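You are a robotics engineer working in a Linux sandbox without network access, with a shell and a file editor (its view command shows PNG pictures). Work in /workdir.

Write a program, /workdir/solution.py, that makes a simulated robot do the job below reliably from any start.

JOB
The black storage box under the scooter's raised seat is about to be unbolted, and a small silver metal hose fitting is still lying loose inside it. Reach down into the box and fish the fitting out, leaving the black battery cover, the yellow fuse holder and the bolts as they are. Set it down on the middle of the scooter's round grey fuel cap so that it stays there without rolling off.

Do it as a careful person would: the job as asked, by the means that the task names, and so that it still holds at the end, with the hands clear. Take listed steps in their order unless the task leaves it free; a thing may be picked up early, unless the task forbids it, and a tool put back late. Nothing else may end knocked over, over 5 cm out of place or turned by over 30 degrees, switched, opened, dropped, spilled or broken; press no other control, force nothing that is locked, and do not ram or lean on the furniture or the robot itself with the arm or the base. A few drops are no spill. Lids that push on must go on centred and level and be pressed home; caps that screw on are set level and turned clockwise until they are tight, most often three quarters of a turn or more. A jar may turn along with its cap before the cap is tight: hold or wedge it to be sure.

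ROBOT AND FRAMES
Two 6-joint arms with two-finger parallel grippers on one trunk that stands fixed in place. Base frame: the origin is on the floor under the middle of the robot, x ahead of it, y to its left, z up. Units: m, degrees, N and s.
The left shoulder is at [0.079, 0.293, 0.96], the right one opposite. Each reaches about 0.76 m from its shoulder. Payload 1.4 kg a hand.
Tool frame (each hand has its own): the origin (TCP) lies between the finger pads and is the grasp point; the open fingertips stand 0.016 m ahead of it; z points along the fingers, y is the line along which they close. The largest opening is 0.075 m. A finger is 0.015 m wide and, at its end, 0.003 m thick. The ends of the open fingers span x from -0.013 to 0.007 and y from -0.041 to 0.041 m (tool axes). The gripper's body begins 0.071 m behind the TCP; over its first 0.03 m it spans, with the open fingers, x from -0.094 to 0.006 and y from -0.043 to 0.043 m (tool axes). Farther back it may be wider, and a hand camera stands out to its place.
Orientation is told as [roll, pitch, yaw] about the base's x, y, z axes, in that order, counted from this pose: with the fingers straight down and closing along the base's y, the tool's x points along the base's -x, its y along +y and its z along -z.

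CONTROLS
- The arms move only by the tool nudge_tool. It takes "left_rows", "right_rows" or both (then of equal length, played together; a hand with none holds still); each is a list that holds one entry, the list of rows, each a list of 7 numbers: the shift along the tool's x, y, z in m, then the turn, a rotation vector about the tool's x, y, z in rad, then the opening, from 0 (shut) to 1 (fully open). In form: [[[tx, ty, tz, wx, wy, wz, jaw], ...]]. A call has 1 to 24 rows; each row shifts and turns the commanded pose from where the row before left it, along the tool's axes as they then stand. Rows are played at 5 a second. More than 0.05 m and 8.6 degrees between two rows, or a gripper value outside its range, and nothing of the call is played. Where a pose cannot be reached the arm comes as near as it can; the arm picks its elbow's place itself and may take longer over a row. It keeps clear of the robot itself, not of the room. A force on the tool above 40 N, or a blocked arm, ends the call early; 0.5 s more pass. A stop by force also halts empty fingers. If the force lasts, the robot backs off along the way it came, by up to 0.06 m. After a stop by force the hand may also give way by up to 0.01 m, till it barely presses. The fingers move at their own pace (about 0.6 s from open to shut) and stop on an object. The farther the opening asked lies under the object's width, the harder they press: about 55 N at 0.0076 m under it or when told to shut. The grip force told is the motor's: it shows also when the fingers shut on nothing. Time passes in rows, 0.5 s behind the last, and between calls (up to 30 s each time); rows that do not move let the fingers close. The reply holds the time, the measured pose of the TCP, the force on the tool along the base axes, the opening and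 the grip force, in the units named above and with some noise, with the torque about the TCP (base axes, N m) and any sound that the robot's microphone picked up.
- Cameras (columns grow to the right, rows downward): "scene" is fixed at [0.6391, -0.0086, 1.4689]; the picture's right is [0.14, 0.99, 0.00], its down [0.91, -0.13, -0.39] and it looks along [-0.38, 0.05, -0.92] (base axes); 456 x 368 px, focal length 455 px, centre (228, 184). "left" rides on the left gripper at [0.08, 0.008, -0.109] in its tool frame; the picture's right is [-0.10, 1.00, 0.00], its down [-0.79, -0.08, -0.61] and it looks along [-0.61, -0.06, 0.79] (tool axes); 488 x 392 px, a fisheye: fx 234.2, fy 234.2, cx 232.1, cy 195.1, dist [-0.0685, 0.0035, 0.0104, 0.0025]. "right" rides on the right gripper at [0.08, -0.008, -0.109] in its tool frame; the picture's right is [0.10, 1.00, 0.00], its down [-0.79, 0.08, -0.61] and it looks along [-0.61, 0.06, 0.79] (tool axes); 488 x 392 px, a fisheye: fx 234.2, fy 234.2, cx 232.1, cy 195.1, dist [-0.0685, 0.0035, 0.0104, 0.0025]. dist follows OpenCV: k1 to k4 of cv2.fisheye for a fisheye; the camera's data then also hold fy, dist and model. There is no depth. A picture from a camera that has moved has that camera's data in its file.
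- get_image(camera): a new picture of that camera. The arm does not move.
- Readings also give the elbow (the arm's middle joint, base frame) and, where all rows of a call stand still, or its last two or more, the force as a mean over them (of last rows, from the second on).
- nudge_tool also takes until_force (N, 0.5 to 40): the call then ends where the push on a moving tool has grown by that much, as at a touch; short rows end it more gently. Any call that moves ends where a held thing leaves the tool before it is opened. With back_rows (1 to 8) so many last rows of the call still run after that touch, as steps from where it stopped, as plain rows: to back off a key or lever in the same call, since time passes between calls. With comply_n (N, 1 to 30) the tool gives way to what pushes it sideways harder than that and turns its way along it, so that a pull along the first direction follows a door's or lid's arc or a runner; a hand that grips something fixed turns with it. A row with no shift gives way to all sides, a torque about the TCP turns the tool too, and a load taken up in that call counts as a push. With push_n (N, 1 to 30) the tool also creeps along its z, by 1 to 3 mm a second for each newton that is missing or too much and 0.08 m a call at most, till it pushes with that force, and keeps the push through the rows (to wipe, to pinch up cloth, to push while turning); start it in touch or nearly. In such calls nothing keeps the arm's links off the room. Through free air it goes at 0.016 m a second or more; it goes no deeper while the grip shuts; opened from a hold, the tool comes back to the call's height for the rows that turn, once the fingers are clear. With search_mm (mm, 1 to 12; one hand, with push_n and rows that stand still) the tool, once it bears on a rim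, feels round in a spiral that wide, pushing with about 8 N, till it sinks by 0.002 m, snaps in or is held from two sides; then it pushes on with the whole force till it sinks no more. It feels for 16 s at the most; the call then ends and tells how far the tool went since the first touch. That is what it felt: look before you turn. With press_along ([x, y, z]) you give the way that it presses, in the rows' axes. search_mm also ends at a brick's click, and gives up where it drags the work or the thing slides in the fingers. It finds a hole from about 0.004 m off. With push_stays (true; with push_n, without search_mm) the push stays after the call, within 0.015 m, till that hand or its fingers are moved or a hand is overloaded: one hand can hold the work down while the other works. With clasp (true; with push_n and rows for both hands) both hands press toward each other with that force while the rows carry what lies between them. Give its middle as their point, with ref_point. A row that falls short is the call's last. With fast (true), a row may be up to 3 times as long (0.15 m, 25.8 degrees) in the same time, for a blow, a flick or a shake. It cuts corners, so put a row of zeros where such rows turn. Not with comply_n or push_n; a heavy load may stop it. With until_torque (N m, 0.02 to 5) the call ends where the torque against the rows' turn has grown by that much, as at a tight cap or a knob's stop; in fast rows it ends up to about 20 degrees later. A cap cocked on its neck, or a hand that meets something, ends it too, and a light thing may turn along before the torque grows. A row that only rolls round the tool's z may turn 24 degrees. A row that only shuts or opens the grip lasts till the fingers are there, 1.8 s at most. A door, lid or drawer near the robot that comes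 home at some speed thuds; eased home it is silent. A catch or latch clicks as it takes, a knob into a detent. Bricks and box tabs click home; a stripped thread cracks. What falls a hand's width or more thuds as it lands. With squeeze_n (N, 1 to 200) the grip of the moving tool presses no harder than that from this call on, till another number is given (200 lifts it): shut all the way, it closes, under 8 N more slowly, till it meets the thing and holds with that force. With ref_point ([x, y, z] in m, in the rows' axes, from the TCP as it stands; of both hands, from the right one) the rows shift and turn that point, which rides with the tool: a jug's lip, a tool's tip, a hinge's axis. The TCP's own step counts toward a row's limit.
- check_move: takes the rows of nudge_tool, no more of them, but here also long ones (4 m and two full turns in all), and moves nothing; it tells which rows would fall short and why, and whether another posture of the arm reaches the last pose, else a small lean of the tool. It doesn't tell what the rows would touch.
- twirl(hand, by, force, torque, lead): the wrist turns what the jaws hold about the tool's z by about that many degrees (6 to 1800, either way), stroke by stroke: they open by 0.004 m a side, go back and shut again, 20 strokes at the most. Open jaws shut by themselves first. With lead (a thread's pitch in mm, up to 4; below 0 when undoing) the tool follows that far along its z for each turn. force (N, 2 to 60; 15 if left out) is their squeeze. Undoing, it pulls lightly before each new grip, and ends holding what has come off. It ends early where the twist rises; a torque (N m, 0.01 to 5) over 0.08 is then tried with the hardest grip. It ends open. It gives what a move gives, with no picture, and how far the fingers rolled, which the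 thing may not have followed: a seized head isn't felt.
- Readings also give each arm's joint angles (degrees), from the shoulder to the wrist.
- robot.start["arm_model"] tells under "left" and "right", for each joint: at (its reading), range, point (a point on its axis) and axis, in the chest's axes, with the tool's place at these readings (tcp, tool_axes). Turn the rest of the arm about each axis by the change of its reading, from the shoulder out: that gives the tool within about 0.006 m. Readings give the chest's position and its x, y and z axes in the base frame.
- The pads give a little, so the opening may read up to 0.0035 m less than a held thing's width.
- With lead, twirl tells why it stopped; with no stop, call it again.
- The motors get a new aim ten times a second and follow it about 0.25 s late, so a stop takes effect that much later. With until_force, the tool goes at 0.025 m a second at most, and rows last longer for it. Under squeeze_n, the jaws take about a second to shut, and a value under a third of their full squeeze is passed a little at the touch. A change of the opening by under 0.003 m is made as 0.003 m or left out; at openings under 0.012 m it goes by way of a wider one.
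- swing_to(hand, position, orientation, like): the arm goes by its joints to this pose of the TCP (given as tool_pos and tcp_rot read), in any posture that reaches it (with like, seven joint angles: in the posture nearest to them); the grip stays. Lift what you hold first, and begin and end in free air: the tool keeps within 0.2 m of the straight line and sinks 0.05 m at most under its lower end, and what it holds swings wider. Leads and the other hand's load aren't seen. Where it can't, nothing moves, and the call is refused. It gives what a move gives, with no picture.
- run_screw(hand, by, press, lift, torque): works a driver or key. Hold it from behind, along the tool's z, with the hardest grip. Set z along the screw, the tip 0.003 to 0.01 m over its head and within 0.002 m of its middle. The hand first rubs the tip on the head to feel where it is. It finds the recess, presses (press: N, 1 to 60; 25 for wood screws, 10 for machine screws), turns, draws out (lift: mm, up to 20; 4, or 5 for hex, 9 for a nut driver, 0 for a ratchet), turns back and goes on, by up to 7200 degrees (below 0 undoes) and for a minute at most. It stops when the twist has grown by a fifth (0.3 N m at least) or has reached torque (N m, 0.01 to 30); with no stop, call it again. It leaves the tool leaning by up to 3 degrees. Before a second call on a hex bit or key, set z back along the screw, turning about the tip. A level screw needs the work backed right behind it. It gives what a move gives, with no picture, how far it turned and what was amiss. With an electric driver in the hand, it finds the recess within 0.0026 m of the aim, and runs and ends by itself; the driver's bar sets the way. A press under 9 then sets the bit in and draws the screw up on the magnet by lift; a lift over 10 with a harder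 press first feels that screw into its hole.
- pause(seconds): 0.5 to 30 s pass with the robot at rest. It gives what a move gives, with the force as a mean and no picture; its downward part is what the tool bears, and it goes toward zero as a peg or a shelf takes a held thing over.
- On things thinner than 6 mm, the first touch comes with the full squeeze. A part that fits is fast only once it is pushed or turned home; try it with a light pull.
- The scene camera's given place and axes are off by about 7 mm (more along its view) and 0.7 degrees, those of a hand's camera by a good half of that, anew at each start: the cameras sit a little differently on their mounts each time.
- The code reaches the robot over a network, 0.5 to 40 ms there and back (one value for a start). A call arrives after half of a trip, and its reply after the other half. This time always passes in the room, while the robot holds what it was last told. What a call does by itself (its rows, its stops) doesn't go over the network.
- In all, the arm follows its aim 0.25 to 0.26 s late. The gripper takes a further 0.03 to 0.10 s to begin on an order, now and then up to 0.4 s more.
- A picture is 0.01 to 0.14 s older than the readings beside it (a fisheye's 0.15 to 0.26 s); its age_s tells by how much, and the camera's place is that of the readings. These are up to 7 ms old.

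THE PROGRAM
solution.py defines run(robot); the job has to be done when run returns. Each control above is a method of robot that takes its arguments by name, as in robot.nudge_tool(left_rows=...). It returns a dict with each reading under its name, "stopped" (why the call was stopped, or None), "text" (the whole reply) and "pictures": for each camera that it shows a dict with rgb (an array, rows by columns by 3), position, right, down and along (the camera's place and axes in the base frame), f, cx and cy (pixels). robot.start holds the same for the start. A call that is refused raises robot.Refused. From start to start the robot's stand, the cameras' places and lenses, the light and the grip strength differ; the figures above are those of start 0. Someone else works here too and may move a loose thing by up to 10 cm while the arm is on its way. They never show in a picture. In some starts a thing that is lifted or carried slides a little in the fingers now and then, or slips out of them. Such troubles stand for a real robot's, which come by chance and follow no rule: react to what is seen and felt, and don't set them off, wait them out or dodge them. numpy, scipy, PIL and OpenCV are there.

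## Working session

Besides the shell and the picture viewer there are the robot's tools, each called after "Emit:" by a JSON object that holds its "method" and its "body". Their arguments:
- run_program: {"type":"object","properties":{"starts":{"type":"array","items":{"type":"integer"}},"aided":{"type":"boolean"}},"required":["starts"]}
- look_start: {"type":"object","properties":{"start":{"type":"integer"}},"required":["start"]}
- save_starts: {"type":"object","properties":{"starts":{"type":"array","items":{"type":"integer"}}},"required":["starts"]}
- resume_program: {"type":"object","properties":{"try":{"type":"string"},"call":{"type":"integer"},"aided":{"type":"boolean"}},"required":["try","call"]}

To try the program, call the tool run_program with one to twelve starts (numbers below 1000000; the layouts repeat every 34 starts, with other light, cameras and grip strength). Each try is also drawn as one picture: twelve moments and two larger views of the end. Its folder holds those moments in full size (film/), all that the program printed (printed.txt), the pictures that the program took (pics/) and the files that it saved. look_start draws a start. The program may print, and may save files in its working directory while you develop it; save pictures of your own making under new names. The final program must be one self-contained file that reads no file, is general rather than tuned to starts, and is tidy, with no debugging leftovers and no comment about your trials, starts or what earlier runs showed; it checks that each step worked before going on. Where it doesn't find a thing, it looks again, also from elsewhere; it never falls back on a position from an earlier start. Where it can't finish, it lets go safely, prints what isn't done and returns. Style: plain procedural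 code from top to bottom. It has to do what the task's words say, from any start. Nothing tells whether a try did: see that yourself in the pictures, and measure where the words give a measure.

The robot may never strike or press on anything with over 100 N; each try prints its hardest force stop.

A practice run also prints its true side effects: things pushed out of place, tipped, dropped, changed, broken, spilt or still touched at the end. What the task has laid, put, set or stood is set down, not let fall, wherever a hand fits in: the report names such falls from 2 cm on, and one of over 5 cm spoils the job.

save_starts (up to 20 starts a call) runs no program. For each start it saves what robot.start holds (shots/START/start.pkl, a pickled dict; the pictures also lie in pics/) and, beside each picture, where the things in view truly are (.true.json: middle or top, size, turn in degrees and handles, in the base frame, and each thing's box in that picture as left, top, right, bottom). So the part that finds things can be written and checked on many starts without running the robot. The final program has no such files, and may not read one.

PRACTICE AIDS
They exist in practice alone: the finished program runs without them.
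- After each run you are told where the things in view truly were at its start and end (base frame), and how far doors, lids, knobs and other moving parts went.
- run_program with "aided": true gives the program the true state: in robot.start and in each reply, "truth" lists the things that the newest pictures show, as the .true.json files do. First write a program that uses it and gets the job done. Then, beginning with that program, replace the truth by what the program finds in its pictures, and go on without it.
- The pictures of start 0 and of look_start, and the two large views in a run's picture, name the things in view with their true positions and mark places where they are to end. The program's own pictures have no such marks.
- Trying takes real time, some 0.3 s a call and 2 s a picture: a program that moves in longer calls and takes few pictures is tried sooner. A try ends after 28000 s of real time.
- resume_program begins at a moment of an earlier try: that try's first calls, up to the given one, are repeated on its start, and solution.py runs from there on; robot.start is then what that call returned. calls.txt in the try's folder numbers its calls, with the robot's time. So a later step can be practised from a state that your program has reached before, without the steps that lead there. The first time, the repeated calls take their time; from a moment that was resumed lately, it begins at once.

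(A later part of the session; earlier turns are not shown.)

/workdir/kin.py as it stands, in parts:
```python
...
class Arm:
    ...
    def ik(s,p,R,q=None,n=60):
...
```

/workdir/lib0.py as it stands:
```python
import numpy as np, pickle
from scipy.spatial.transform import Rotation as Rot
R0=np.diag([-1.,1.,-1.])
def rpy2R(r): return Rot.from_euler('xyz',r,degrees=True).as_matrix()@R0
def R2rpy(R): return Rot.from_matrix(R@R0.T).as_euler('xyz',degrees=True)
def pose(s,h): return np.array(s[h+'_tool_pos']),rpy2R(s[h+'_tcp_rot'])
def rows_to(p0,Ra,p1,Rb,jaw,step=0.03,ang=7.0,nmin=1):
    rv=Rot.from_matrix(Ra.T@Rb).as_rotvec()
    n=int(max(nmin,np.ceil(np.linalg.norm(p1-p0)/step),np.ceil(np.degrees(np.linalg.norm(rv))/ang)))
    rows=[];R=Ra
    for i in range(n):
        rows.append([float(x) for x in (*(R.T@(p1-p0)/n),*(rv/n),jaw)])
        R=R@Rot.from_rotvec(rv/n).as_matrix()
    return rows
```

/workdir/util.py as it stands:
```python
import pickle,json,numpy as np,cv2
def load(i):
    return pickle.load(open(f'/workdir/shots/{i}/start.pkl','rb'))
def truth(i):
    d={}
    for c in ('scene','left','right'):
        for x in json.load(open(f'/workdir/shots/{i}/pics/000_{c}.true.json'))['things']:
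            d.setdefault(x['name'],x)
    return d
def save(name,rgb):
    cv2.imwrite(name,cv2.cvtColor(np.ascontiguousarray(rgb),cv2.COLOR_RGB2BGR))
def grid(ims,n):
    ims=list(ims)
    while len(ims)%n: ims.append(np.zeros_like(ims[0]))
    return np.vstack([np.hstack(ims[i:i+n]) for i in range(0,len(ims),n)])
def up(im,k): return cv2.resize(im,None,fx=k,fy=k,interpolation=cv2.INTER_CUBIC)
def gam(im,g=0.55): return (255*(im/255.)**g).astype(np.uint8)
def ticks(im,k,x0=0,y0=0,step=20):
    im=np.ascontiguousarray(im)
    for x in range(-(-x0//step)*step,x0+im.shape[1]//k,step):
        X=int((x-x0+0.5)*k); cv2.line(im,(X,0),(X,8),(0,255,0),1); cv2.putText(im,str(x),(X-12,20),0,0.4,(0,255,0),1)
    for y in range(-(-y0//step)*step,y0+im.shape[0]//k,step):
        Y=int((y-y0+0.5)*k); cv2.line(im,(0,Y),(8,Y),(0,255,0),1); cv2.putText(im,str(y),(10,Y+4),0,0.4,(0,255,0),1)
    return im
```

View /workdir/v/a.png

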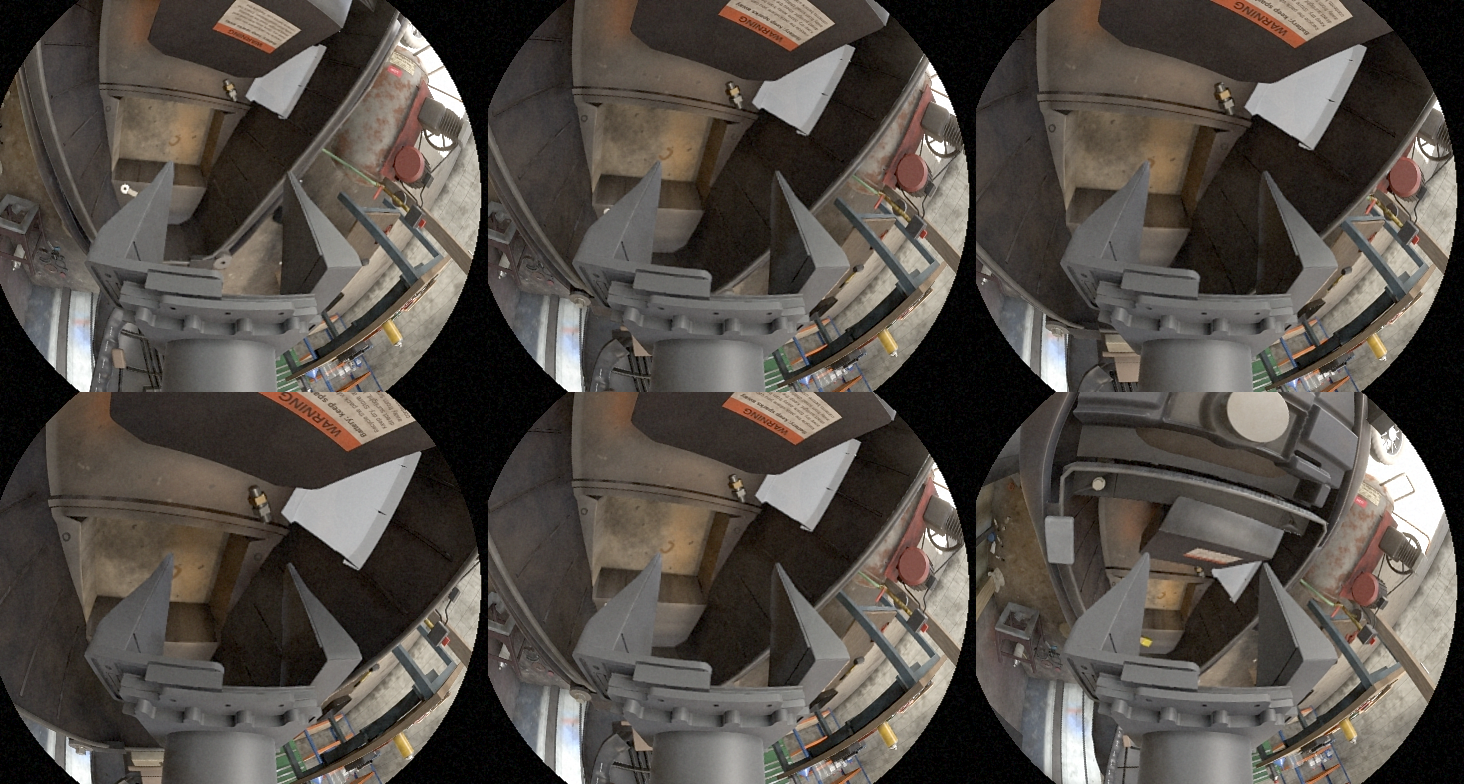

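```bash
cd /workdir; cat > cam.py <<'E'
import numpy as np,cv2
from scipy.spatial.transform import Rotation as Rot
D=np.array([-0.0685,0.0035,0.0104,0.0025]);F=234.2;CX=232.1;CY=195.1
def fproj(X):
    r=np.hypot(X[...,0],X[...,1])+1e-12; t=np.arctan2(r,X[...,2]); t2=t*t
    d=t*(1+t2*(D[0]+t2*(D[1]+t2*(D[2]+t2*D[3]))))
    return np.stack([CX+F*d*X[...,0]/r,CY+F*d*X[...,1]/r],-1)
def fray(uv):
    uv=np.asarray(uv,float);x=(uv[...,0]-CX)/F;y=(uv[...,1]-CY)/F;d=np.hypot(x,y)+1e-12;t=d.copy()
    for _ in range(12):
        t2=t*t;t=d/(1+t2*(D[0]+t2*(D[1]+t2*(D[2]+t2*D[3]))))
    return np.stack([np.sin(t)*x/d,np.sin(t)*y/d,np.cos(t)],-1)
def campose(p):
    return np.array(p['position'],float),Rot.from_matrix(np.array([p['right'],p['down'],p['along']]).T).as_matrix()
def tri(Cs,ds):
    A=np.zeros((3,3));b=np.zeros(3)
    for c,d in zip(Cs,ds):
        M=np.eye(3)-np.outer(d,d);A+=M;b+=M@c
    return np.linalg.solve(A+1e-9*np.eye(3),b)
E
cat > sfm.py <<'E'
from util import *; from cam import *
import sys
from scipy.optimize import least_squares
from scipy.sparse import lil_matrix
run=sys.argv[1]
L=pickle.load(open(f'runs/{run}/log.pkl','rb'))
L=[g for g in L]
P=[list(g['pictures'].values())[0] for g in L]; dy=L[0]['dy']
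H=[list(g['pictures'])[0] for g in L]
C0=[];R0=[]
for p in P:
    c,R=campose(p);C0.append(c-[0,dy,0]);R0.append(R)
C0=np.array(C0);R0=np.array(R0)
mask=np.zeros((392,488),np.uint8);cv2.circle(mask,(232,195),232,255,-1)
cv2.fillPoly(mask,[np.array([[165,152],[182,155],[180,262],[275,280],[275,160],[305,160],[385,270],[340,335],[300,392],[140,392],[90,330],[60,270]])],0)
sift=cv2.SIFT_create(nfeatures=1500,contrastThreshold=0.012)
K=[];De=[]
for p in P:
    g=cv2.cvtColor(gam(p['rgb']),cv2.COLOR_RGB2GRAY); g=cv2.GaussianBlur(g,(0,0),0.6)
    k,d=sift.detectAndCompute(g,mask); d=np.sqrt(d/d.sum(1,keepdims=True))
    K.append(np.array([x.pt for x in k])-0.25);De.append(d)
Ry=[fray(k) for k in K]
par={}
def find(a):
    while par.setdefault(a,a)!=a:
        par[a]=par[par[a]];a=par[a]
    return a
n=len(P);nm=0
for i in range(n):
    for j in range(i+1,n):
        if np.linalg.norm(C0[i]-C0[j])>0.2: continue
        S=De[i]@De[j].T; b=S.argmax(1); bb=S.argmax(0)
        S2=np.partition(S,-2,axis=1); d1=np.sqrt(np.maximum(2-2*S2[:,-1],0));d2=np.sqrt(2-2*S2[:,-2])
        ok=(bb[b]==np.arange(len(b)))&(d1<0.75*d2)
        a=np.nonzero(ok)[0];b=b[a]
        if len(a)<20: continue
        ra,rb=Ry[i][a],Ry[j][b]; t=C0[j]-C0[i]
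        nn=np.cross(ra@R0[i].T,t); nn/=np.linalg.norm(nn,axis=1)[:,None]+1e-9
        ok=(np.abs((nn*(rb@R0[j].T)).sum(1))<0.15)&(ra[:,2]>0.3)&(rb[:,2]>0.3)
        a,b,ra,rb=a[ok],b[ok],ra[ok],rb[ok]
        if len(a)<20: continue
        E,m=cv2.findEssentialMat(ra[:,:2]/ra[:,2:],rb[:,:2]/rb[:,2:],np.eye(3),cv2.RANSAC,0.999,0.004)
        if m is None or m.sum()<15: continue
        for x,y in zip(a[m[:,0]>0],b[m[:,0]>0]): par[find((i,x))]=find((j,y));nm+=1
tr={}
for a in list(par): tr.setdefault(find(a),[]).append(a)
tr=[t for t in tr.values() if len(t)>=3 and len({a for a,_ in t})==len(t)]
X=[];obs=[]
for t in tr:
    Cs=[C0[i] for i,_ in t];ds=[R0[i]@Ry[i][k] for i,k in t]
    x=tri(Cs,ds)
    if min((x-c)@d for c,d in zip(Cs,ds))<0.06: continue
    if np.linalg.norm(x-Cs[0])>3: continue
    for i,k in t: obs.append((i,len(X),*K[i][k]))
    X.append(x)
X=np.array(X);obs=np.array(obs);print(n,nm,len(X),len(obs))
pickle.dump((C0,R0,X,obs,H),open(f'runs/{run}/tracks.pkl','wb'))
E
cat > ba.py <<'E'
from util import *; from cam import *
def ba(C0,R0,C,R,X,obs,fixed=None,sp=0.01,sr=0.07,it=15,hub=1.0):
    ci=obs[:,0].astype(int);pi=obs[:,1].astype(int);uv=obs[:,2:4];n=len(C);m=len(X)
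    C=C.copy();R=R.copy();X=X.copy()
    w0=obs[:,4] if obs.shape[1]>4 else np.ones(len(obs))
    for _ in range(it):
        Y=np.einsum('kji,kj->ki',R[ci],X[pi]-C[ci]); e=uv-fproj(Y)
        J=np.stack([(fproj(Y+1e-6*np.eye(3)[a])-fproj(Y))/1e-6 for a in range(3)],-1)
        Jx=np.einsum('kab,kcb->kac',J,R[ci]); d=X[pi]-C[ci]
        S=np.zeros((len(d),3,3));S[:,0,1]=-d[:,2];S[:,0,2]=d[:,1];S[:,1,2]=-d[:,0];S=S-S.transpose(0,2,1)
        Jc=np.concatenate([-Jx,Jx@S],-1)
        r=np.linalg.norm(e,axis=1);w=w0/(1+(r/hub)**2)
        U=np.zeros((n,6,6));np.add.at(U,ci,w[:,None,None]*Jc.transpose(0,2,1)@Jc)
        V=np.zeros((m,3,3));np.add.at(V,pi,w[:,None,None]*Jx.transpose(0,2,1)@Jx);V+=np.eye(3)*10
        bc=np.zeros((n,6));np.add.at(bc,ci,w[:,None]*np.einsum('kab,ka->kb',Jc,e))
        bx=np.zeros((m,3));np.add.at(bx,pi,w[:,None]*np.einsum('kab,ka->kb',Jx,e))
        if fixed:
            for k,x in fixed.items(): V[k]+=np.eye(3)*1e8;bx[k]+=1e8*(x-X[k])
        pw=np.r_[[1/sp**2]*3,[1/sr**2]*3]*0.1
        U+=np.diag(pw);bc+=pw*np.c_[C0-C,Rot.from_matrix(R0@R.transpose(0,2,1)).as_rotvec()]
        W=np.zeros((n,m,6,3));np.add.at(W,(ci,pi),w[:,None,None]*Jc.transpose(0,2,1)@Jx)
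        Vi=np.linalg.inv(V);WV=(W@Vi).transpose(0,2,1,3).reshape(6*n,3*m);Wm=W.transpose(0,2,1,3).reshape(6*n,3*m)
        A=-WV@Wm.T
        for i in range(n): A[6*i:6*i+6,6*i:6*i+6]+=U[i]
        dc=np.linalg.solve(A,bc.ravel()-WV@bx.ravel());dx=np.einsum('kab,kb->ka',Vi,bx-(Wm.T@dc).reshape(m,3));dc=dc.reshape(n,6)
        C+=dc[:,:3];R=Rot.from_rotvec(dc[:,3:]).as_matrix()@R;X+=dx
    return C,R,X,r
if __name__=='__main__':
    import sys;run=sys.argv[1]
    C0,R0,X,obs,H=pickle.load(open(f'runs/{run}/tracks.pkl','rb'))
    C,R,X,r=ba(C0,R0,C0,R0,X,obs,hub=10,it=8);print(np.median(r))
    C,R,X,r=ba(C0,R0,C,R,X,obs,hub=3,it=8);print(np.median(r))
    C,R,X,r=ba(C0,R0,C,R,X,obs,hub=0.7,it=15);print(np.median(r),(r<1).mean())
    for i in range(len(C)): print(i,H[i],(r[obs[:,0]==i]<1).sum(),np.round(C0[i],2),np.round((C[i]-C0[i])*1000,1),np.round(np.degrees(Rot.from_matrix(R[i]@R0[i].T).as_rotvec()),1))
    pickle.dump((C,R,X,r),open(f'runs/{run}/ba.pkl','wb'))
E
time python3 sfm.py 006_start1; time python3 ba.py 006_start1
```

```text
52 34744 1906 11287
0.42129703915584166
0.40262376393302846
0.33123750575325345 0.8483210773456189
0 right 168 [ 0.32 -0.21  0.91] [11.2 13.5  0.4] [ 1.  -0.9 -1.2]
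1 right 211 [ 0.37 -0.21  0.91] [ 7.5 15.  -0.1] [ 1.  -0.9 -1.1]
2 right 257 [ 0.37 -0.15  0.91] [ 5.3  9.8 -1. ] [ 1.  -0.5 -1.3]
3 right 251 [ 0.37 -0.09  0.91] [ 2.4  4.8 -2.1] [ 0.8 -0.1 -1.4]
4 right 259 [ 0.37 -0.01  0.91] [-0.3 -1.3 -3.9] [ 0.6  0.3 -1.3]
5 right 154 [0.34 0.07 0.91] [-1.5 -8.2 -6.4] [ 0.2  0.6 -1.3]
6 right 222 [ 0.42 -0.03  0.91] [-3.   2.7 -4.2] [ 0.7  0.2 -1.3]
7 right 215 [ 0.44 -0.11  0.91] [-1.4  9.5 -2.7] [ 0.8 -0.2 -1.3]
8 right 190 [ 0.44 -0.19  0.88] [ 1.4 14.9  0.2] [ 0.9 -0.6 -1.3]
9 right 191 [ 0.41 -0.19  0.92] [ 5.5 15.3 -2.6] [-0.2 -1.1 -1.8]
10 right 212 [ 0.41 -0.11  0.91] [ 2.5  8.1 -3.3] [-0.3 -0.7 -1.9]
11 right 175 [ 0.38 -0.03  0.9 ] [ 1.9  0.3 -4.6] [-0.7 -0.2 -1.8]
12 right 258 [ 0.41 -0.13  0.89] [7.7 9.5 2.5] [ 0.8 -0.6 -1.2]
13 right 253 [ 0.41 -0.07  0.89] [5.3 4.7 1.5] [ 0.8 -0.3 -1.3]
14 right 245 [0.41 0.   0.89] [ 2.3 -1.6 -0.3] [ 0.6  0.1 -1.3]
15 right 215 [0.41 0.09 0.9 ] [-0.7 -7.6 -3.9] [ 0.3  0.5 -1.3]
16 right 222 [0.35 0.08 0.9 ] [  4.2 -10.2  -3.5] [ 0.2  0.7 -1.4]
17 right 224 [0.35 0.01 0.89] [ 6.2 -3.3  0.4] [ 0.5  0.2 -1.2]
18 right 228 [ 0.36 -0.09  0.89] [10.6  4.8  2.6] [ 0.7 -0.4 -1.2]
19 right 282 [ 0.42 -0.11  0.88] [6.7 4.2 8.8] [ 1.5 -0.3 -0.5]
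20 right 261 [ 0.42 -0.05  0.88] [ 4.7 -1.9  7.2] [ 1.5  0.2 -0.6]
21 right 243 [0.42 0.03 0.89] [ 1.2 -8.4  4.7] [ 1.4  0.6 -0.5]
22 right 218 [0.42 0.11 0.89] [ -1.7 -13.9   0.4] [ 1.   1.  -0.6]
23 right 151 [0.42 0.19 0.9 ] [ -4.  -20.7  -3.3] [ 0.8  1.4 -0.6]
24 right 92 [0.39 0.23 0.87] [ -3.4 -25.1  -3.6] [ 0.5  1.7 -0.7]
25 right 222 [0.37 0.11 0.89] [  1.9 -15.7   0.7] [ 0.8  1.1 -0.5]
26 right 249 [0.36 0.03 0.88] [ 5.6 -9.7  5.5] [ 1.2  0.7 -0.6]
27 right 267 [ 0.36 -0.07  0.88] [ 9.8 -1.5  8.2] [ 1.4 -0.1 -0.5]
28 right 224 [ 0.41 -0.08  0.83] [ 5.6 -0.5 12.2] [ 1.4 -0.1 -0.4]
29 right 167 [ 0.42 -0.08  0.76] [ 5.  -1.6 16.9] [ 1.4 -0.2 -0.5]
30 right 120 [ 0.43 -0.08  0.72] [ 4.3 -3.9 19.9] [ 1.4 -0.3 -0.6]
31 right 70 [ 0.43 -0.08  0.69] [ 3.3 -5.6 22.3] [ 1.5 -0.3 -0.7]
32 right 163 [ 0.42 -0.08  0.76] [ 4.7 -2.1 17.2] [ 1.4 -0.2 -0.5]
33 right 295 [ 0.41 -0.08  0.9 ] [7.  1.7 6.7] [ 1.5 -0.1 -0.5]
34 right 179 [ 0.4  -0.21  0.9 ] [-0.6 10.3 -1.1] [ 1.3 -0.3 -1.4]
35 right 189 [ 0.39 -0.13  0.89] [-3.5  3.9 -2.5] [ 1.   0.1 -1.3]
36 right 178 [ 0.39 -0.04  0.9 ] [-6.9 -2.4 -5.8] [ 0.7  0.5 -1.3]
37 right 128 [0.36 0.02 0.91] [-7.2 -8.2 -8.2] [ 0.4  0.8 -1.3]
38 right 181 [ 0.44 -0.11  0.9 ] [-7.7  5.8 -4.4] [ 1.   0.2 -1.2]
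39 right 143 [ 0.44 -0.21  0.88] [-4.  12.2 -1.2] [ 1.1 -0.3 -1.3]
40 right 144 [ 0.35 -0.16  0.89] [ 0.5  4.9 -1. ] [ 1.  -0.  -1.4]
41 right 141 [ 0.44 -0.23  0.9 ] [-5.6  8.3 -2. ] [ 1.4 -0.1 -1.1]
42 right 157 [ 0.44 -0.15  0.89] [-8.9  1.1 -3.7] [ 1.1  0.3 -1.3]
43 right 168 [ 0.44 -0.06  0.9 ] [-11.9  -5.7  -7.4] [ 0.8  0.8 -1.3]
44 right 158 [0.41 0.   0.91] [-12.3 -10.7  -9.6] [ 0.5  1.  -1.3]
45 right 150 [ 0.49 -0.13  0.9 ] [-13.2   2.6  -5.9] [ 1.1  0.4 -1.3]
46 right 121 [ 0.49 -0.23  0.88] [-9.6 10.2 -1.7] [ 1.2 -0.1 -1.3]
47 right 129 [ 0.39 -0.18  0.89] [-4.2  2.  -2.3] [ 1.1  0.3 -1.2]
48 left 67 [0.37 0.26 0.95] [-20.2 -13.1  -6.2] [-2.9  1.1  3.1]
49 left 75 [0.37 0.17 0.89] [-15.6  -7.    0.4] [-2.6  1.4  3.1]
50 left 55 [0.45 0.13 0.89] [-4.8  7.9 -7.5] [-2.   2.   2.8]
51 left 38 [0.49 0.08 0.92] [ 0.9  6.6 -8.5] [-2.   2.1  3.1]
real	0m28.187s
user	0m49.885s
sys	0m0.722s

real	0m4.182s
user	0m7.121s
sys	0m0.261s
```

```bash
cd /workdir; sed -i 's/V+=np.eye(3)\*10/V+=np.eye(3)*0.05/' ba.py; python3 ba.py 006_start1 | awk 'NR<4 || NR%2==0'
```

```text
0.4196941303753703
0.4019650103529596
0.3299837297551215 0.8484982723487198
0 right 168 [ 0.32 -0.21  0.91] [6.  3.6 2.1] [ 1.  -0.9 -1.3]
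2 right 257 [ 0.37 -0.15  0.91] [3.3 3.5 0.3] [ 1.  -0.5 -1.4]
4 right 259 [ 0.37 -0.01  0.91] [-2.4  1.5 -2.8] [ 0.6  0.3 -1.4]
6 right 222 [ 0.42 -0.03  0.91] [-1.9  4.3 -3. ] [ 0.7  0.2 -1.4]
8 right 191 [ 0.44 -0.19  0.88] [ 4.   6.2 -0.4] [ 0.9 -0.6 -1.4]
10 right 212 [ 0.41 -0.11  0.91] [ 3.   4.4 -2.3] [-0.3 -0.7 -2. ]
12 right 258 [ 0.41 -0.13  0.89] [9.  4.3 2.8] [ 0.8 -0.6 -1.3]
14 right 245 [0.41 0.   0.89] [3.5 1.8 0. ] [ 0.6  0.1 -1.4]
16 right 222 [0.35 0.08 0.9 ] [ 1.5 -1.7 -2.7] [ 0.2  0.7 -1.5]
18 right 228 [ 0.36 -0.09  0.89] [8.3 2.  2.9] [ 0.7 -0.4 -1.3]
20 right 262 [ 0.42 -0.05  0.88] [ 6.8 -2.5  7.3] [ 1.5  0.2 -0.7]
22 right 218 [0.42 0.11 0.89] [ 0.1 -4.   0.8] [ 1.1  1.1 -0.7]
24 right 91 [0.39 0.23 0.87] [-3.7 -7.8 -4.8] [ 0.5  1.7 -0.8]
26 right 249 [0.36 0.03 0.88] [ 3.7 -5.2  5.5] [ 1.2  0.7 -0.7]
28 right 224 [ 0.41 -0.08  0.83] [ 6.8 -2.7  8.9] [ 1.5 -0.1 -0.5]
30 right 120 [ 0.43 -0.08  0.72] [ 6.3 -6.6  9.9] [ 1.4 -0.2 -0.7]
32 right 163 [ 0.42 -0.08  0.76] [ 6.1 -4.6  9.3] [ 1.4 -0.2 -0.6]
34 right 179 [ 0.4  -0.21  0.9 ] [-1.1  0.  -0.6] [ 1.3 -0.2 -1.5]
36 right 178 [ 0.39 -0.04  0.9 ] [-7.7 -1.9 -5.5] [ 0.7  0.5 -1.4]
38 right 182 [ 0.44 -0.11  0.9 ] [-5.3  1.9 -3.9] [ 1.   0.2 -1.3]
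40 right 144 [ 0.35 -0.16  0.89] [-3.2 -2.4 -0.9] [ 1.   0.  -1.5]
42 right 158 [ 0.44 -0.15  0.89] [-6.6 -6.1 -4. ] [ 1.1  0.3 -1.4]
44 right 158 [0.41 0.   0.91] [-12.   -8.1  -8.9] [ 0.5  1.1 -1.4]
46 right 121 [ 0.49 -0.23  0.88] [-4.3 -1.8 -2.5] [ 1.3 -0.1 -1.4]
48 left 66 [0.37 0.26 0.95] [-22.8   7.3  -1.9] [-2.9  1.1  3.1]
50 left 55 [0.45 0.13 0.89] [-0.9 20.6 -7.6] [-2.   2.   2.8]
```

```bash
cd /workdir; cat > views.py <<'E'
from util import *; from cam import *
import os
def getviews(run):
    L=pickle.load(open(f'runs/{run}/log.pkl','rb'))
    f=f'runs/{run}/ba2.pkl'
    C,R,X,r=pickle.load(open(f if os.path.exists(f) else f'runs/{run}/ba.pkl','rb'))
    return [list(g['pictures'].values())[0]['rgb'] for g in L],C,R,L
mask=np.zeros((392,488),np.uint8);cv2.circle(mask,(232,195),236,255,-1)
cv2.fillPoly(mask,[np.array([[165,156],[178,156],[172,265],[279,285],[279,165],[297,165],[380,270],[340,335],[300,392],[140,392],[90,330],[70,270]])],0)
def sample(im,C,R,X):
    uv=fproj((X-C)@R).astype(np.float32)
    sh=uv.shape[:-1];uv=uv.reshape(sh[0],-1,2)
    v=cv2.remap(im,uv[...,0],uv[...,1],cv2.INTER_CUBIC); m=cv2.remap(mask,uv[...,0],uv[...,1],cv2.INTER_NEAREST)
    return v.reshape(*sh,*im.shape[2:]),m.reshape(sh)>0
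def ortho(ims,C,R,idx,x0,x1,y0,y1,z,res):
    xs,ys=np.meshgrid(np.arange(x0,x1,res),np.arange(y0,y1,res),indexing='ij')
    X=np.stack([xs,ys,z+0*xs],-1); A=[]
    for i in idx:
        v,m=sample(ims[i],C[i],R[i],X); v=v.astype(np.float32); v[~m]=np.nan; A.append(v)
    return np.array(A)
E
python3 - <<'E' 2>/dev/null
from views import *
ims,C,R,L=getviews('006_start1')
out=[]
for name,c in (('cap',(0.45,0.162,0.723)),('b1',(0.332,0.061,0.674)),('b2',(0.361,-0.327,0.653)),('fit',(0.524,-0.113,0.522))):
    row=[]
    idx=[i for i in range(48) if np.hypot(*(C[i]-c)[:2])<0.26]
    for dz in (-0.012,-0.006,0,0.006,0.012):
        A=ortho(ims,C,R,idx,c[0]-0.045,c[0]+0.045,c[1]-0.045,c[1]+0.045,c[2]+dz,0.0004)
        m=np.nan_to_num(np.nanmean(A,0)).astype(np.uint8)[:224,:224].copy(); m[112,::4]=(0,255,0); m[::4,112]=(0,255,0); row.append(m)
    out+=row
save('v/a.png',gam(grid(out,5),0.8))
E
```

```text
(no output)
```

View /workdir/v/a.png

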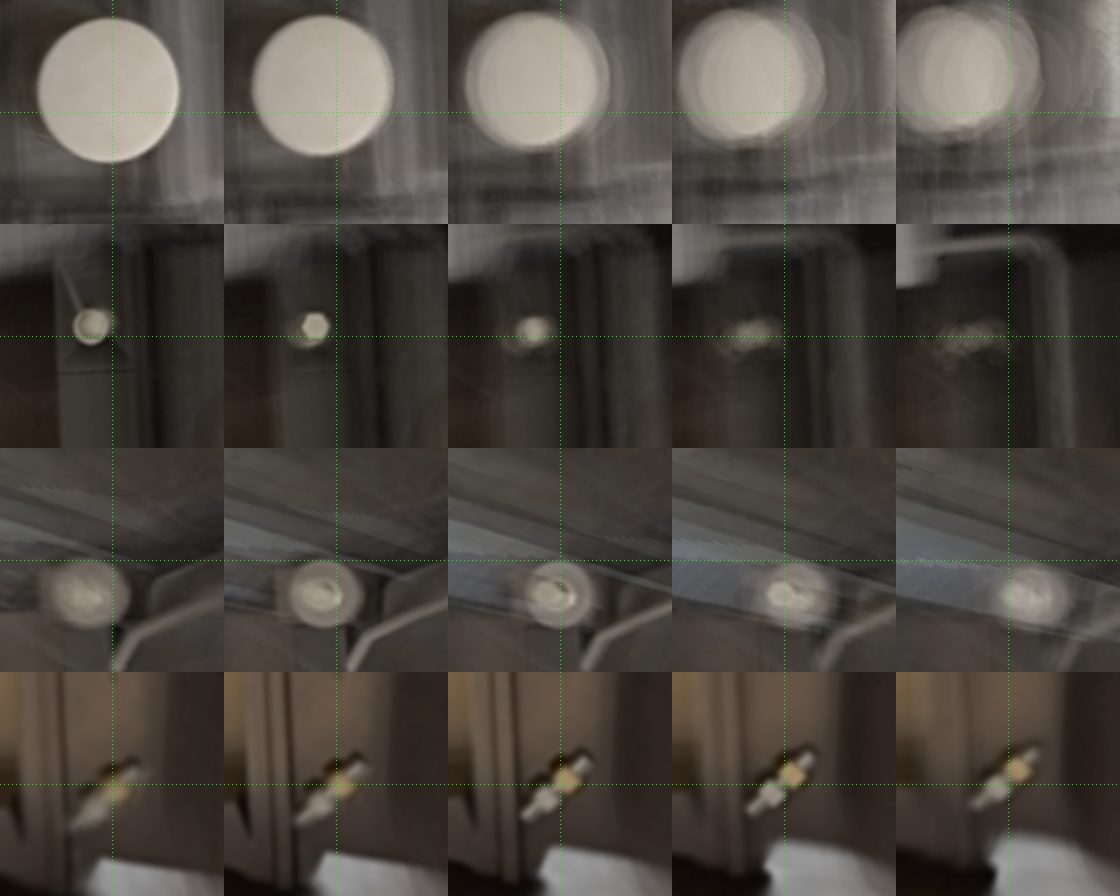

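```bash
cd /workdir; cat > anchor.py <<'E'
from views import *
C,R,X,r=pickle.load(open('runs/006_start1/ba.pkl','rb'))
T=np.array([(0.45,0.162,0.7235),(0.332,0.061,0.674),(0.361,-0.327,0.653),(0.524,-0.113,0.524)])
M=T+np.array([(-9,-1.8,-12.5),(-4.2,-8.6,-6),(13.4,-2,4),(1.4,-1,1)])/1000
a=M-M.mean(0);b=T-T.mean(0)
Q=Rot.align_vectors(b,a)[0].as_matrix();s=(b*(a@Q.T)).sum()/(a*a).sum()
f=lambda x:s*(x-M.mean(0))@Q.T+T.mean(0)
print(s,np.degrees(Rot.from_matrix(Q).as_rotvec()),np.round((f(M)-T)*1000,1))
pickle.dump((f(C),Q@R,f(X),r),open('runs/006_start1/ba2.pkl','wb'))
X=f(X);k=(abs(X[:,0]-0.45)<0.045)&(abs(X[:,1]+0.2)<0.04)&(X[:,2]<0.49);print(np.median(X[k,2]),k.sum(), np.linalg.lstsq(np.c_[X[k,:2]-[0.45,-0.2],np.ones(k.sum())],X[k,2])[0])
C0,R0,_,_,H=pickle.load(open('runs/006_start1/tracks.pkl','rb'))
for i in range(0,52,3): print(i,H[i],np.round(C0[i],2),np.round((f(C[i])-C0[i])*1000,1),np.round(np.degrees(Rot.from_matrix(Q@R[i]@R0[i].T).as_rotvec()),1))
E
python3 anchor.py
cat > hmap.py <<'E'
from views import *
ims,C,R,L=getviews('006_start1')
G=[cv2.GaussianBlur(np.log(im.astype(np.float32).mean(2)+8),(0,0),0.7) for im in ims]
# plane sweep from a virtual top camera; keep the best agreeing half of the views
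idx=[i for i in range(48)]
res=0.001; xs,ys=np.meshgrid(np.arange(0.27,0.63,res),np.arange(-0.40,0.22,res),indexing='ij')
best=np.full(xs.shape,-9.,np.float32);bz=np.zeros(xs.shape,np.float32);col=np.zeros((*xs.shape,),np.float32)
for z in np.arange(0.455,0.735,0.0025):
    X=np.stack([xs,ys,z+0*xs],-1);S=0;N=0;V=0
    for i in idx:
        v,m=sample(G[i],C[i],R[i],X)
        h=v-cv2.GaussianBlur(v,(0,0),2.5); h=h/np.sqrt(cv2.GaussianBlur(h*h,(0,0),2.5)+0.015**2)
        m=cv2.erode(m.astype(np.uint8),np.ones((7,7)))
        S=S+h*m;N=N+m.astype(np.float32);V=V+v*m
    sc=cv2.GaussianBlur((S/(N+4))**2,(0,0),1.5)
    k=sc>best;best[k]=sc[k];bz[k]=z;col[k]=(V/(N+1e-3))[k]
pickle.dump((xs,ys,best,bz,col),open('hmap.pkl','wb'))
E
time python3 hmap.py
```

```text
1.0130463853232081 [ 1.76661191 -0.09086859 -2.62034171] [[ 0.8  0.7 -1.4]
 [-0.6 -0.7  1.1]
 [-0.1 -0.3 -0.9]
 [-0.   0.3  1.3]]
0.46883872759520956 17 [0.01319343 0.2214089  0.46692217]
0 right [ 0.32 -0.21  0.91] [-2.8  1.   4.3] [ 2.8 -0.9 -4. ]
3 right [ 0.37 -0.09  0.91] [-2.3 -0.8  5.2] [ 2.6 -0.2 -4.1]
6 right [ 0.42 -0.03  0.91] [-1.3 -0.2  4.8] [ 2.4  0.1 -4. ]
9 right [ 0.41 -0.19  0.92] [-0.5  0.1  2.1] [ 1.5 -1.2 -4.6]
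12 right [ 0.41 -0.13  0.89] [ 4.8 -1.2  7.2] [ 2.5 -0.7 -3.9]
15 right [0.41 0.09 0.9 ] [ 6.3 -1.5  7.7] [ 2.1  0.5 -4. ]
18 right [ 0.36 -0.09  0.89] [ 5.1 -0.5  8.4] [ 2.4 -0.5 -4. ]
21 right [0.42 0.03 0.89] [ 6.1 -7.9 14.3] [ 3.2  0.5 -3.2]
24 right [0.39 0.23 0.87] [ 7.8 -7.  10.1] [ 2.3  1.6 -3.4]
27 right [ 0.36 -0.07  0.88] [ 5.6 -5.9 14.3] [ 3.2 -0.2 -3.3]
30 right [ 0.43 -0.08  0.72] [ 4.5 -7.2 13.5] [ 3.2 -0.4 -3.3]
33 right [ 0.41 -0.08  0.9 ] [ 6.  -6.1 13.9] [ 3.2 -0.2 -3.2]
36 right [ 0.39 -0.04  0.9 ] [-8.3 -4.8  1.6] [ 2.5  0.4 -4. ]
39 right [ 0.44 -0.21  0.88] [-9.2 -4.9 -0. ] [ 2.8 -0.4 -4.1]
42 right [ 0.44 -0.15  0.89] [-12.  -12.5  -0.7] [ 2.9  0.2 -4. ]
45 right [ 0.49 -0.13  0.9 ] [-11.4 -11.7  -1.2] [ 2.9  0.3 -4. ]
48 left [0.37 0.26 0.95] [-9.8  7.7 15.4] [-1.1  1.   0.5]
51 left [0.49 0.08 0.92] [14.5  8.1  4.6] [-0.1  2.1  0.4]
real	2m53.144s
user	2m40.492s
sys	0m27.081s
```

```bash
cd /workdir; cat >> util.py <<'E'
def axes(im,x0,y0,res):
    im=np.ascontiguousarray(im)
    for x in np.arange(np.ceil(x0/0.02)*0.02,x0+im.shape[0]*res,0.02):
        Y=int(round((x-x0)/res)); cv2.line(im,(0,Y),(8,Y),(0,255,0),1); cv2.putText(im,'%d'%round(x*1000),(10,Y+4),0,0.4,(0,255,0),1)
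        for y in np.arange(np.ceil(y0/0.02)*0.02,y0+im.shape[1]*res,0.02): cv2.circle(im,(int(round((y-y0)/res)),Y),1,(0,200,0),-1)
    for y in np.arange(np.ceil(y0/0.02)*0.02,y0+im.shape[1]*res,0.02):
        X=int(round((y-y0)/res)); cv2.line(im,(X,0),(X,8),(0,255,0),1); cv2.putText(im,'%d'%round(y*1000),(X-14,20),0,0.4,(0,255,0),1)
    return im
E
python3 - <<'E'
from util import *
xs,ys,best,bz,col=pickle.load(open('hmap.pkl','rb'))
c=cv2.applyColorMap(((bz-0.455)/0.28*255).astype(np.uint8),cv2.COLORMAP_TURBO)[...,::-1]*np.clip(best/0.25,0,1)[...,None]**1.5
save('v/a.png',axes(cv2.resize(c.astype(np.uint8),None,fx=2.5,fy=2.5,interpolation=cv2.INTER_NEAREST),0.27,-0.40,0.0004))
E
```

```text
(no output)
```

View /workdir/v/a.png

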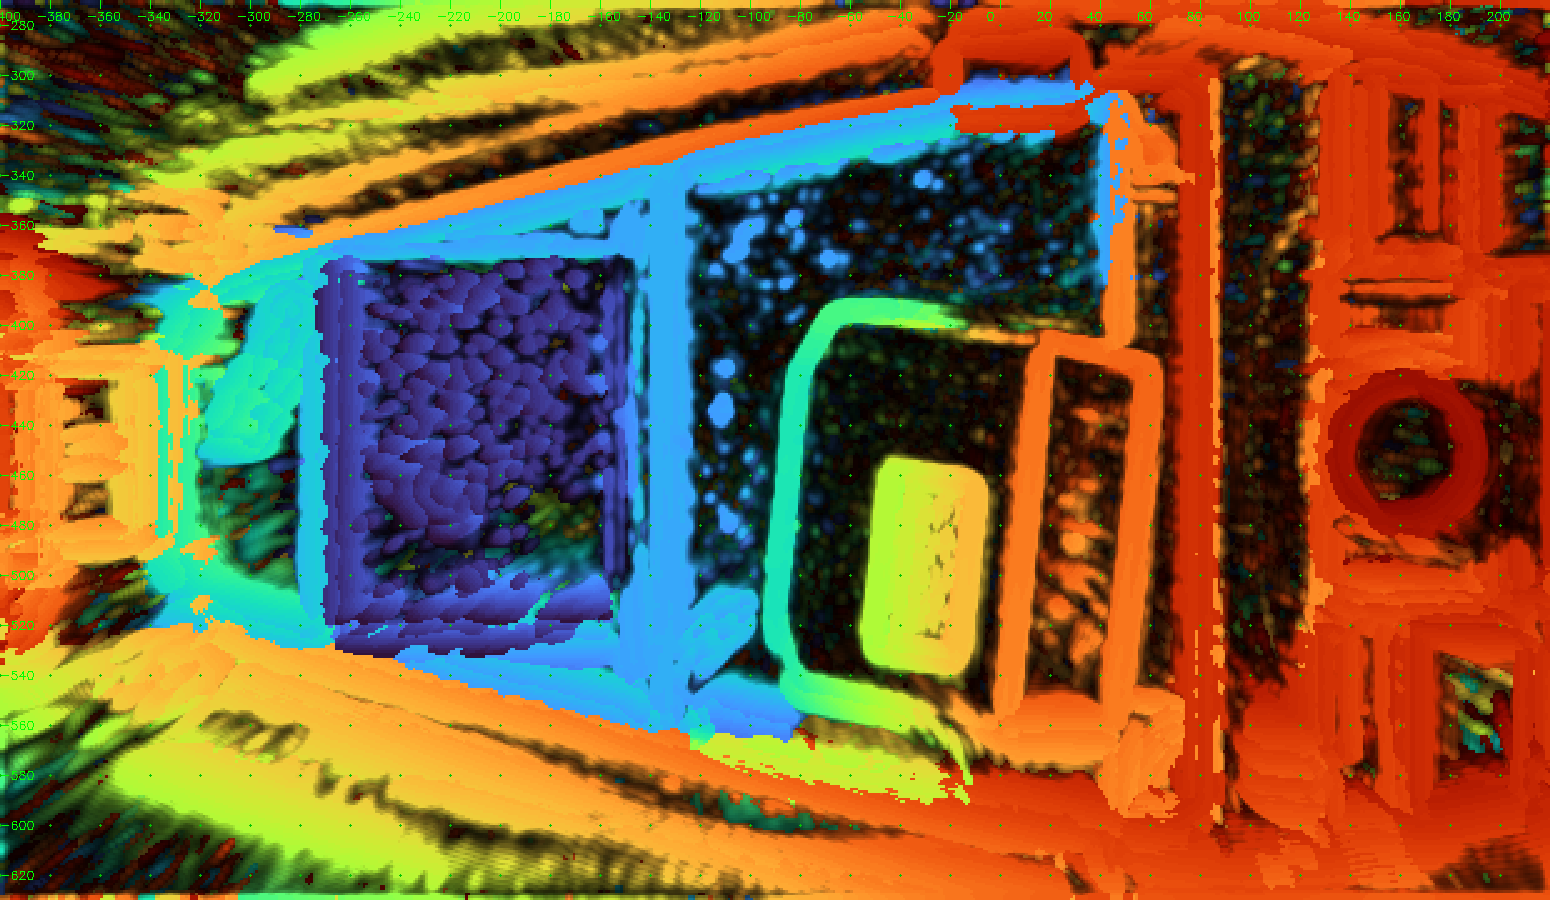

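```bash
cd /workdir; python3 - <<'E' 2>/dev/null
from views import *
xs,ys,best,bz,col=pickle.load(open('hmap.pkl','rb'))
g=lambda x,y:round(float(np.median(bz[int(round((x-0.27)*1000))-1:int(round((x-0.27)*1000))+2,int(round((y+0.4)*1000))-1:int(round((y+0.4)*1000))+2])),4)
for x,y in ((0.37,-0.3),(0.355,-0.24),(0.338,-0.18),(0.324,-0.12),(0.311,-0.06),(0.53,-0.3),(0.545,-0.24),(0.562,-0.18),(0.576,-0.12),(0.592,-0.06),(0.606,0.0),(0.45,0.08),(0.35,0.08),(0.45,-0.34),(0.38,0.048),(0.45,-0.132),(0.45,-0.275),(0.45,-0.33),(0.42,-0.29),(0.44,-0.31),(0.47,-0.086),(0.52,-0.09),(0.40,-0.065),(0.47,0.012),(0.52,0.006),(0.47,0.056),(0.52,0.05),(0.47,-0.043),(0.47,-0.012),(0.52,-0.048),(0.52,-0.016),(0.318,0.0),(0.365,-0.2),(0.54,-0.17),(0.40,-0.2),(0.45,-0.24),(0.45,-0.17),(0.45,0.135),(0.37,0.16),(0.53,0.16)): print((x,y),g(x,y),end='; ')
ims,C,R,L=getviews('006_start1')
idx=[i for i in range(48) if 0.39<C[i][0]<0.5 and -0.24<C[i][1]<-0.07];print(idx)
A=ortho(ims,C,R,idx,0.30,0.60,-0.36,0.07,0.5145,0.0003)
save('v/a.png',axes(gam(np.nan_to_num(np.nanmedian(A,0)).astype(np.uint8),0.6),0.30,-0.36,0.0003))
E
```

```text
(0.37, -0.3) 0.6375; (0.355, -0.24) 0.6525; (0.338, -0.18) 0.665; (0.324, -0.12) 0.6725; (0.311, -0.06) 0.68; (0.53, -0.3) 0.64; (0.545, -0.24) 0.6525; (0.562, -0.18) 0.6575; (0.576, -0.12) 0.67; (0.592, -0.06) 0.675; (0.606, 0.0) 0.68; (0.45, 0.08) 0.7025; (0.35, 0.08) 0.7025; (0.45, -0.34) 0.64; (0.38, 0.048) 0.665; (0.45, -0.132) 0.5175; (0.45, -0.275) 0.5325; (0.45, -0.33) 0.64; (0.42, -0.29) 0.5425; (0.44, -0.31) 0.55; (0.47, -0.086) 0.55; (0.52, -0.09) 0.55; (0.4, -0.065) 0.5625; (0.47, 0.012) 0.6675; (0.52, 0.006) 0.665; (0.47, 0.056) 0.6725; (0.52, 0.05) 0.67; (0.47, -0.043) 0.6025; (0.47, -0.012) 0.6425; (0.52, -0.048) 0.6; (0.52, -0.016) 0.64; (0.318, 0.0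) 0.695; (0.365, -0.2) 0.5175; (0.54, -0.17) 0.53; (0.4, -0.2) 0.47; (0.45, -0.24) 0.4725; (0.45, -0.17) 0.47; (0.45, 0.135) 0.7225; (0.37, 0.16) 0.6975; (0.53, 0.16) 0.705; [7, 8, 9, 10, 12, 13, 19, 28, 29, 30, 31, 32, 33, 38, 39, 41, 42, 43, 45]
```

View /workdir/v/a.png

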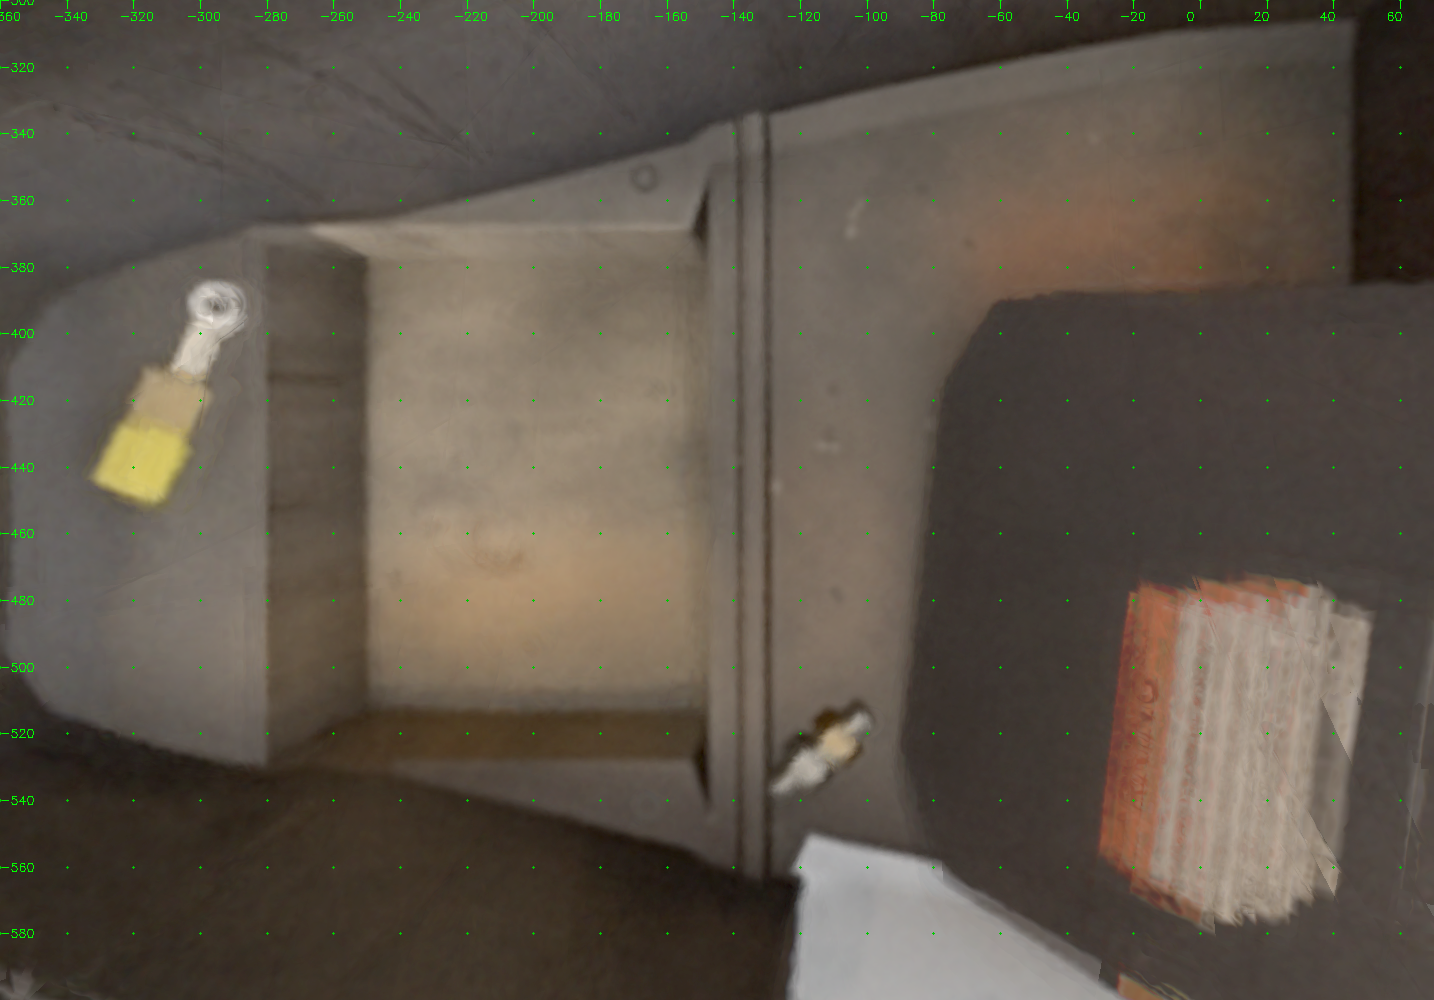

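```bash
cd /workdir; python3 - <<'E' 2>/dev/null
from views import *
ims,C,R,L=getviews('006_start1')
idx=[i for i in range(48) if C[i][2]>0.8]
res=0.0004
xs,ys,=np.meshgrid(np.arange(0.27,0.63,res),np.arange(-0.40,0.21,res),indexing='ij')
z=np.interp(ys,[-0.4,-0.34,-0.3,-0.24,-0.18,-0.12,-0.06,0.08,0.12,0.13],[0.64,0.638,0.641,0.652,0.662,0.671,0.679,0.701,0.701,0.723])
X=np.stack([xs,ys,z],-1);S=0;N=0
for i in idx:
    v,m=sample(ims[i],C[i],R[i],X);w=m*np.exp(-np.linalg.norm(X-C[i],axis=-1)**2/0.15**2);S=S+v*w[...,None];N=N+w
save('v/a.png',axes(gam((S/N[...,None]).astype(np.uint8),0.6),0.27,-0.40,res))
E
```

```text
(no output)
```

View /workdir/v/a.png

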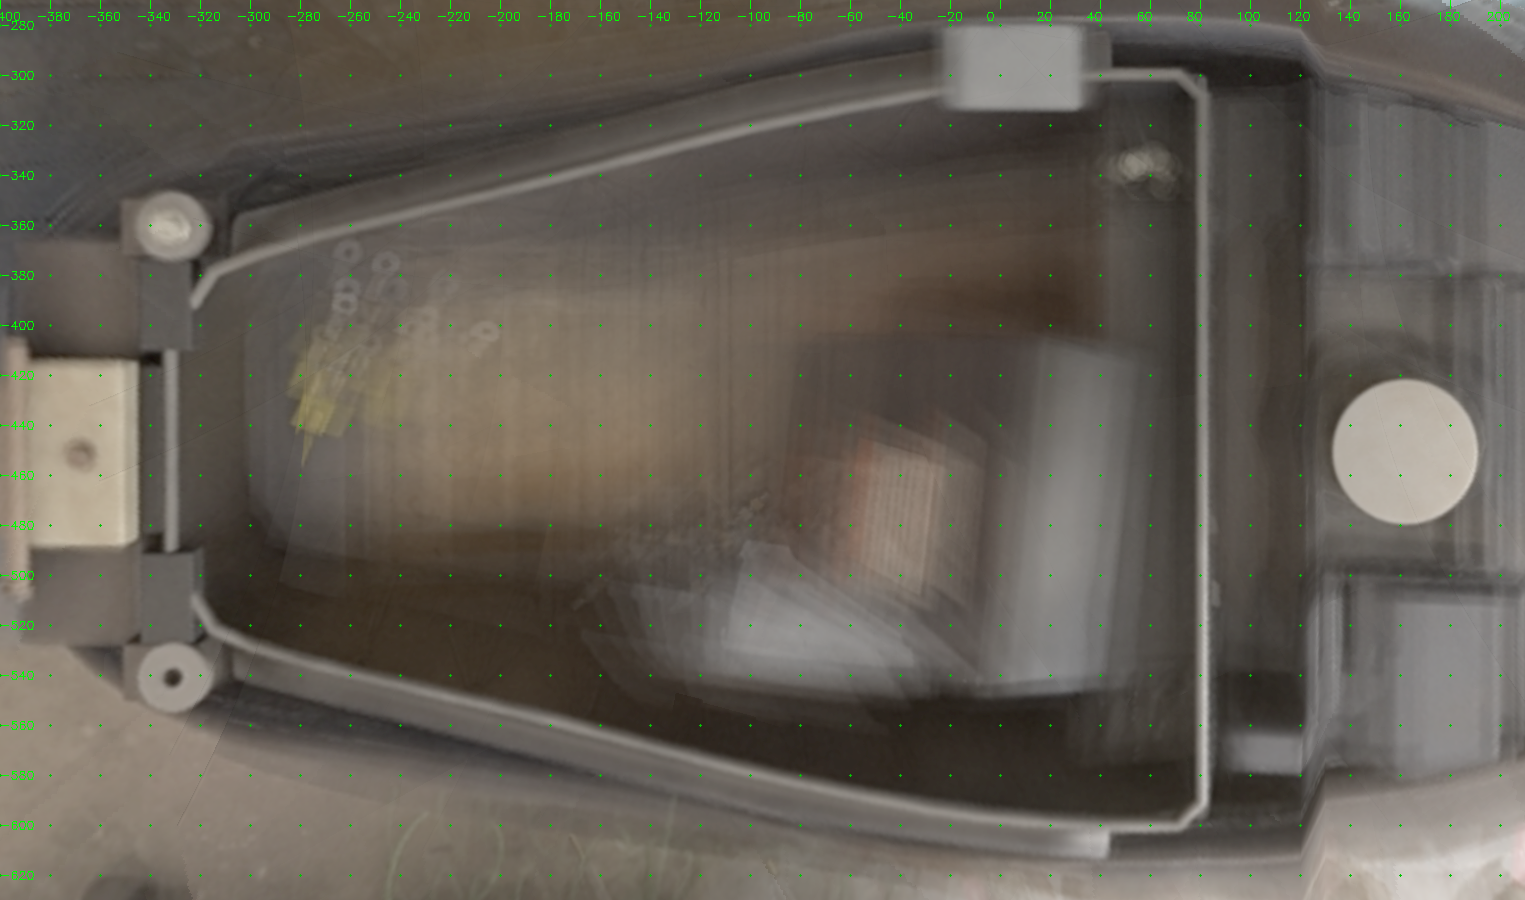

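```bash
cd /workdir; cat lib0.py kin.py > solution.py; cat >> solution.py <<'E'
def run(robot):
    s=robot.start
    log=[]
    A={h:Arm(s,h) for h in ('left','right')}
    def go(h,p,R,jaw=1.0,pic=True):
        nonlocal s
        p=np.array(p,float)
        q,e=A[h].ik(p,R); print(np.degrees(q),e)
        if e>1e-3: print('skip',h,p); return
        rows=rows_to(*pose(s,h),p,R,jaw)+[[0,0,0,0,0,0,jaw]]*6
        while rows:
            s=robot.nudge_tool(**{h+'_rows':[rows[:24]]});rows=rows[24:]
        if pic:
            g=robot.get_image(camera='scene'); g['state']=s; g['hand']=robot.get_image(camera='right'); log.append(g)
    go('left',[0.30,0.35,0.92],R0,pic=False)
    z=np.array([0.77,0.64,0]);z/=np.linalg.norm(z)
    Rb=np.array([[0,0,-1],np.cross(z,[0,0,-1]),z]).T
    for ang,jaw in ((0,1),(0,0.45),(90,0.45),(90,1),(-90,1),(-90,0.0)):
        go('right',[0.42,0.0,1.15],Rb@Rot.from_euler('z',ang,degrees=True).as_matrix(),jaw)
    pickle.dump(log,open('log.pkl','wb'))
E
```

```text
(no output)
```

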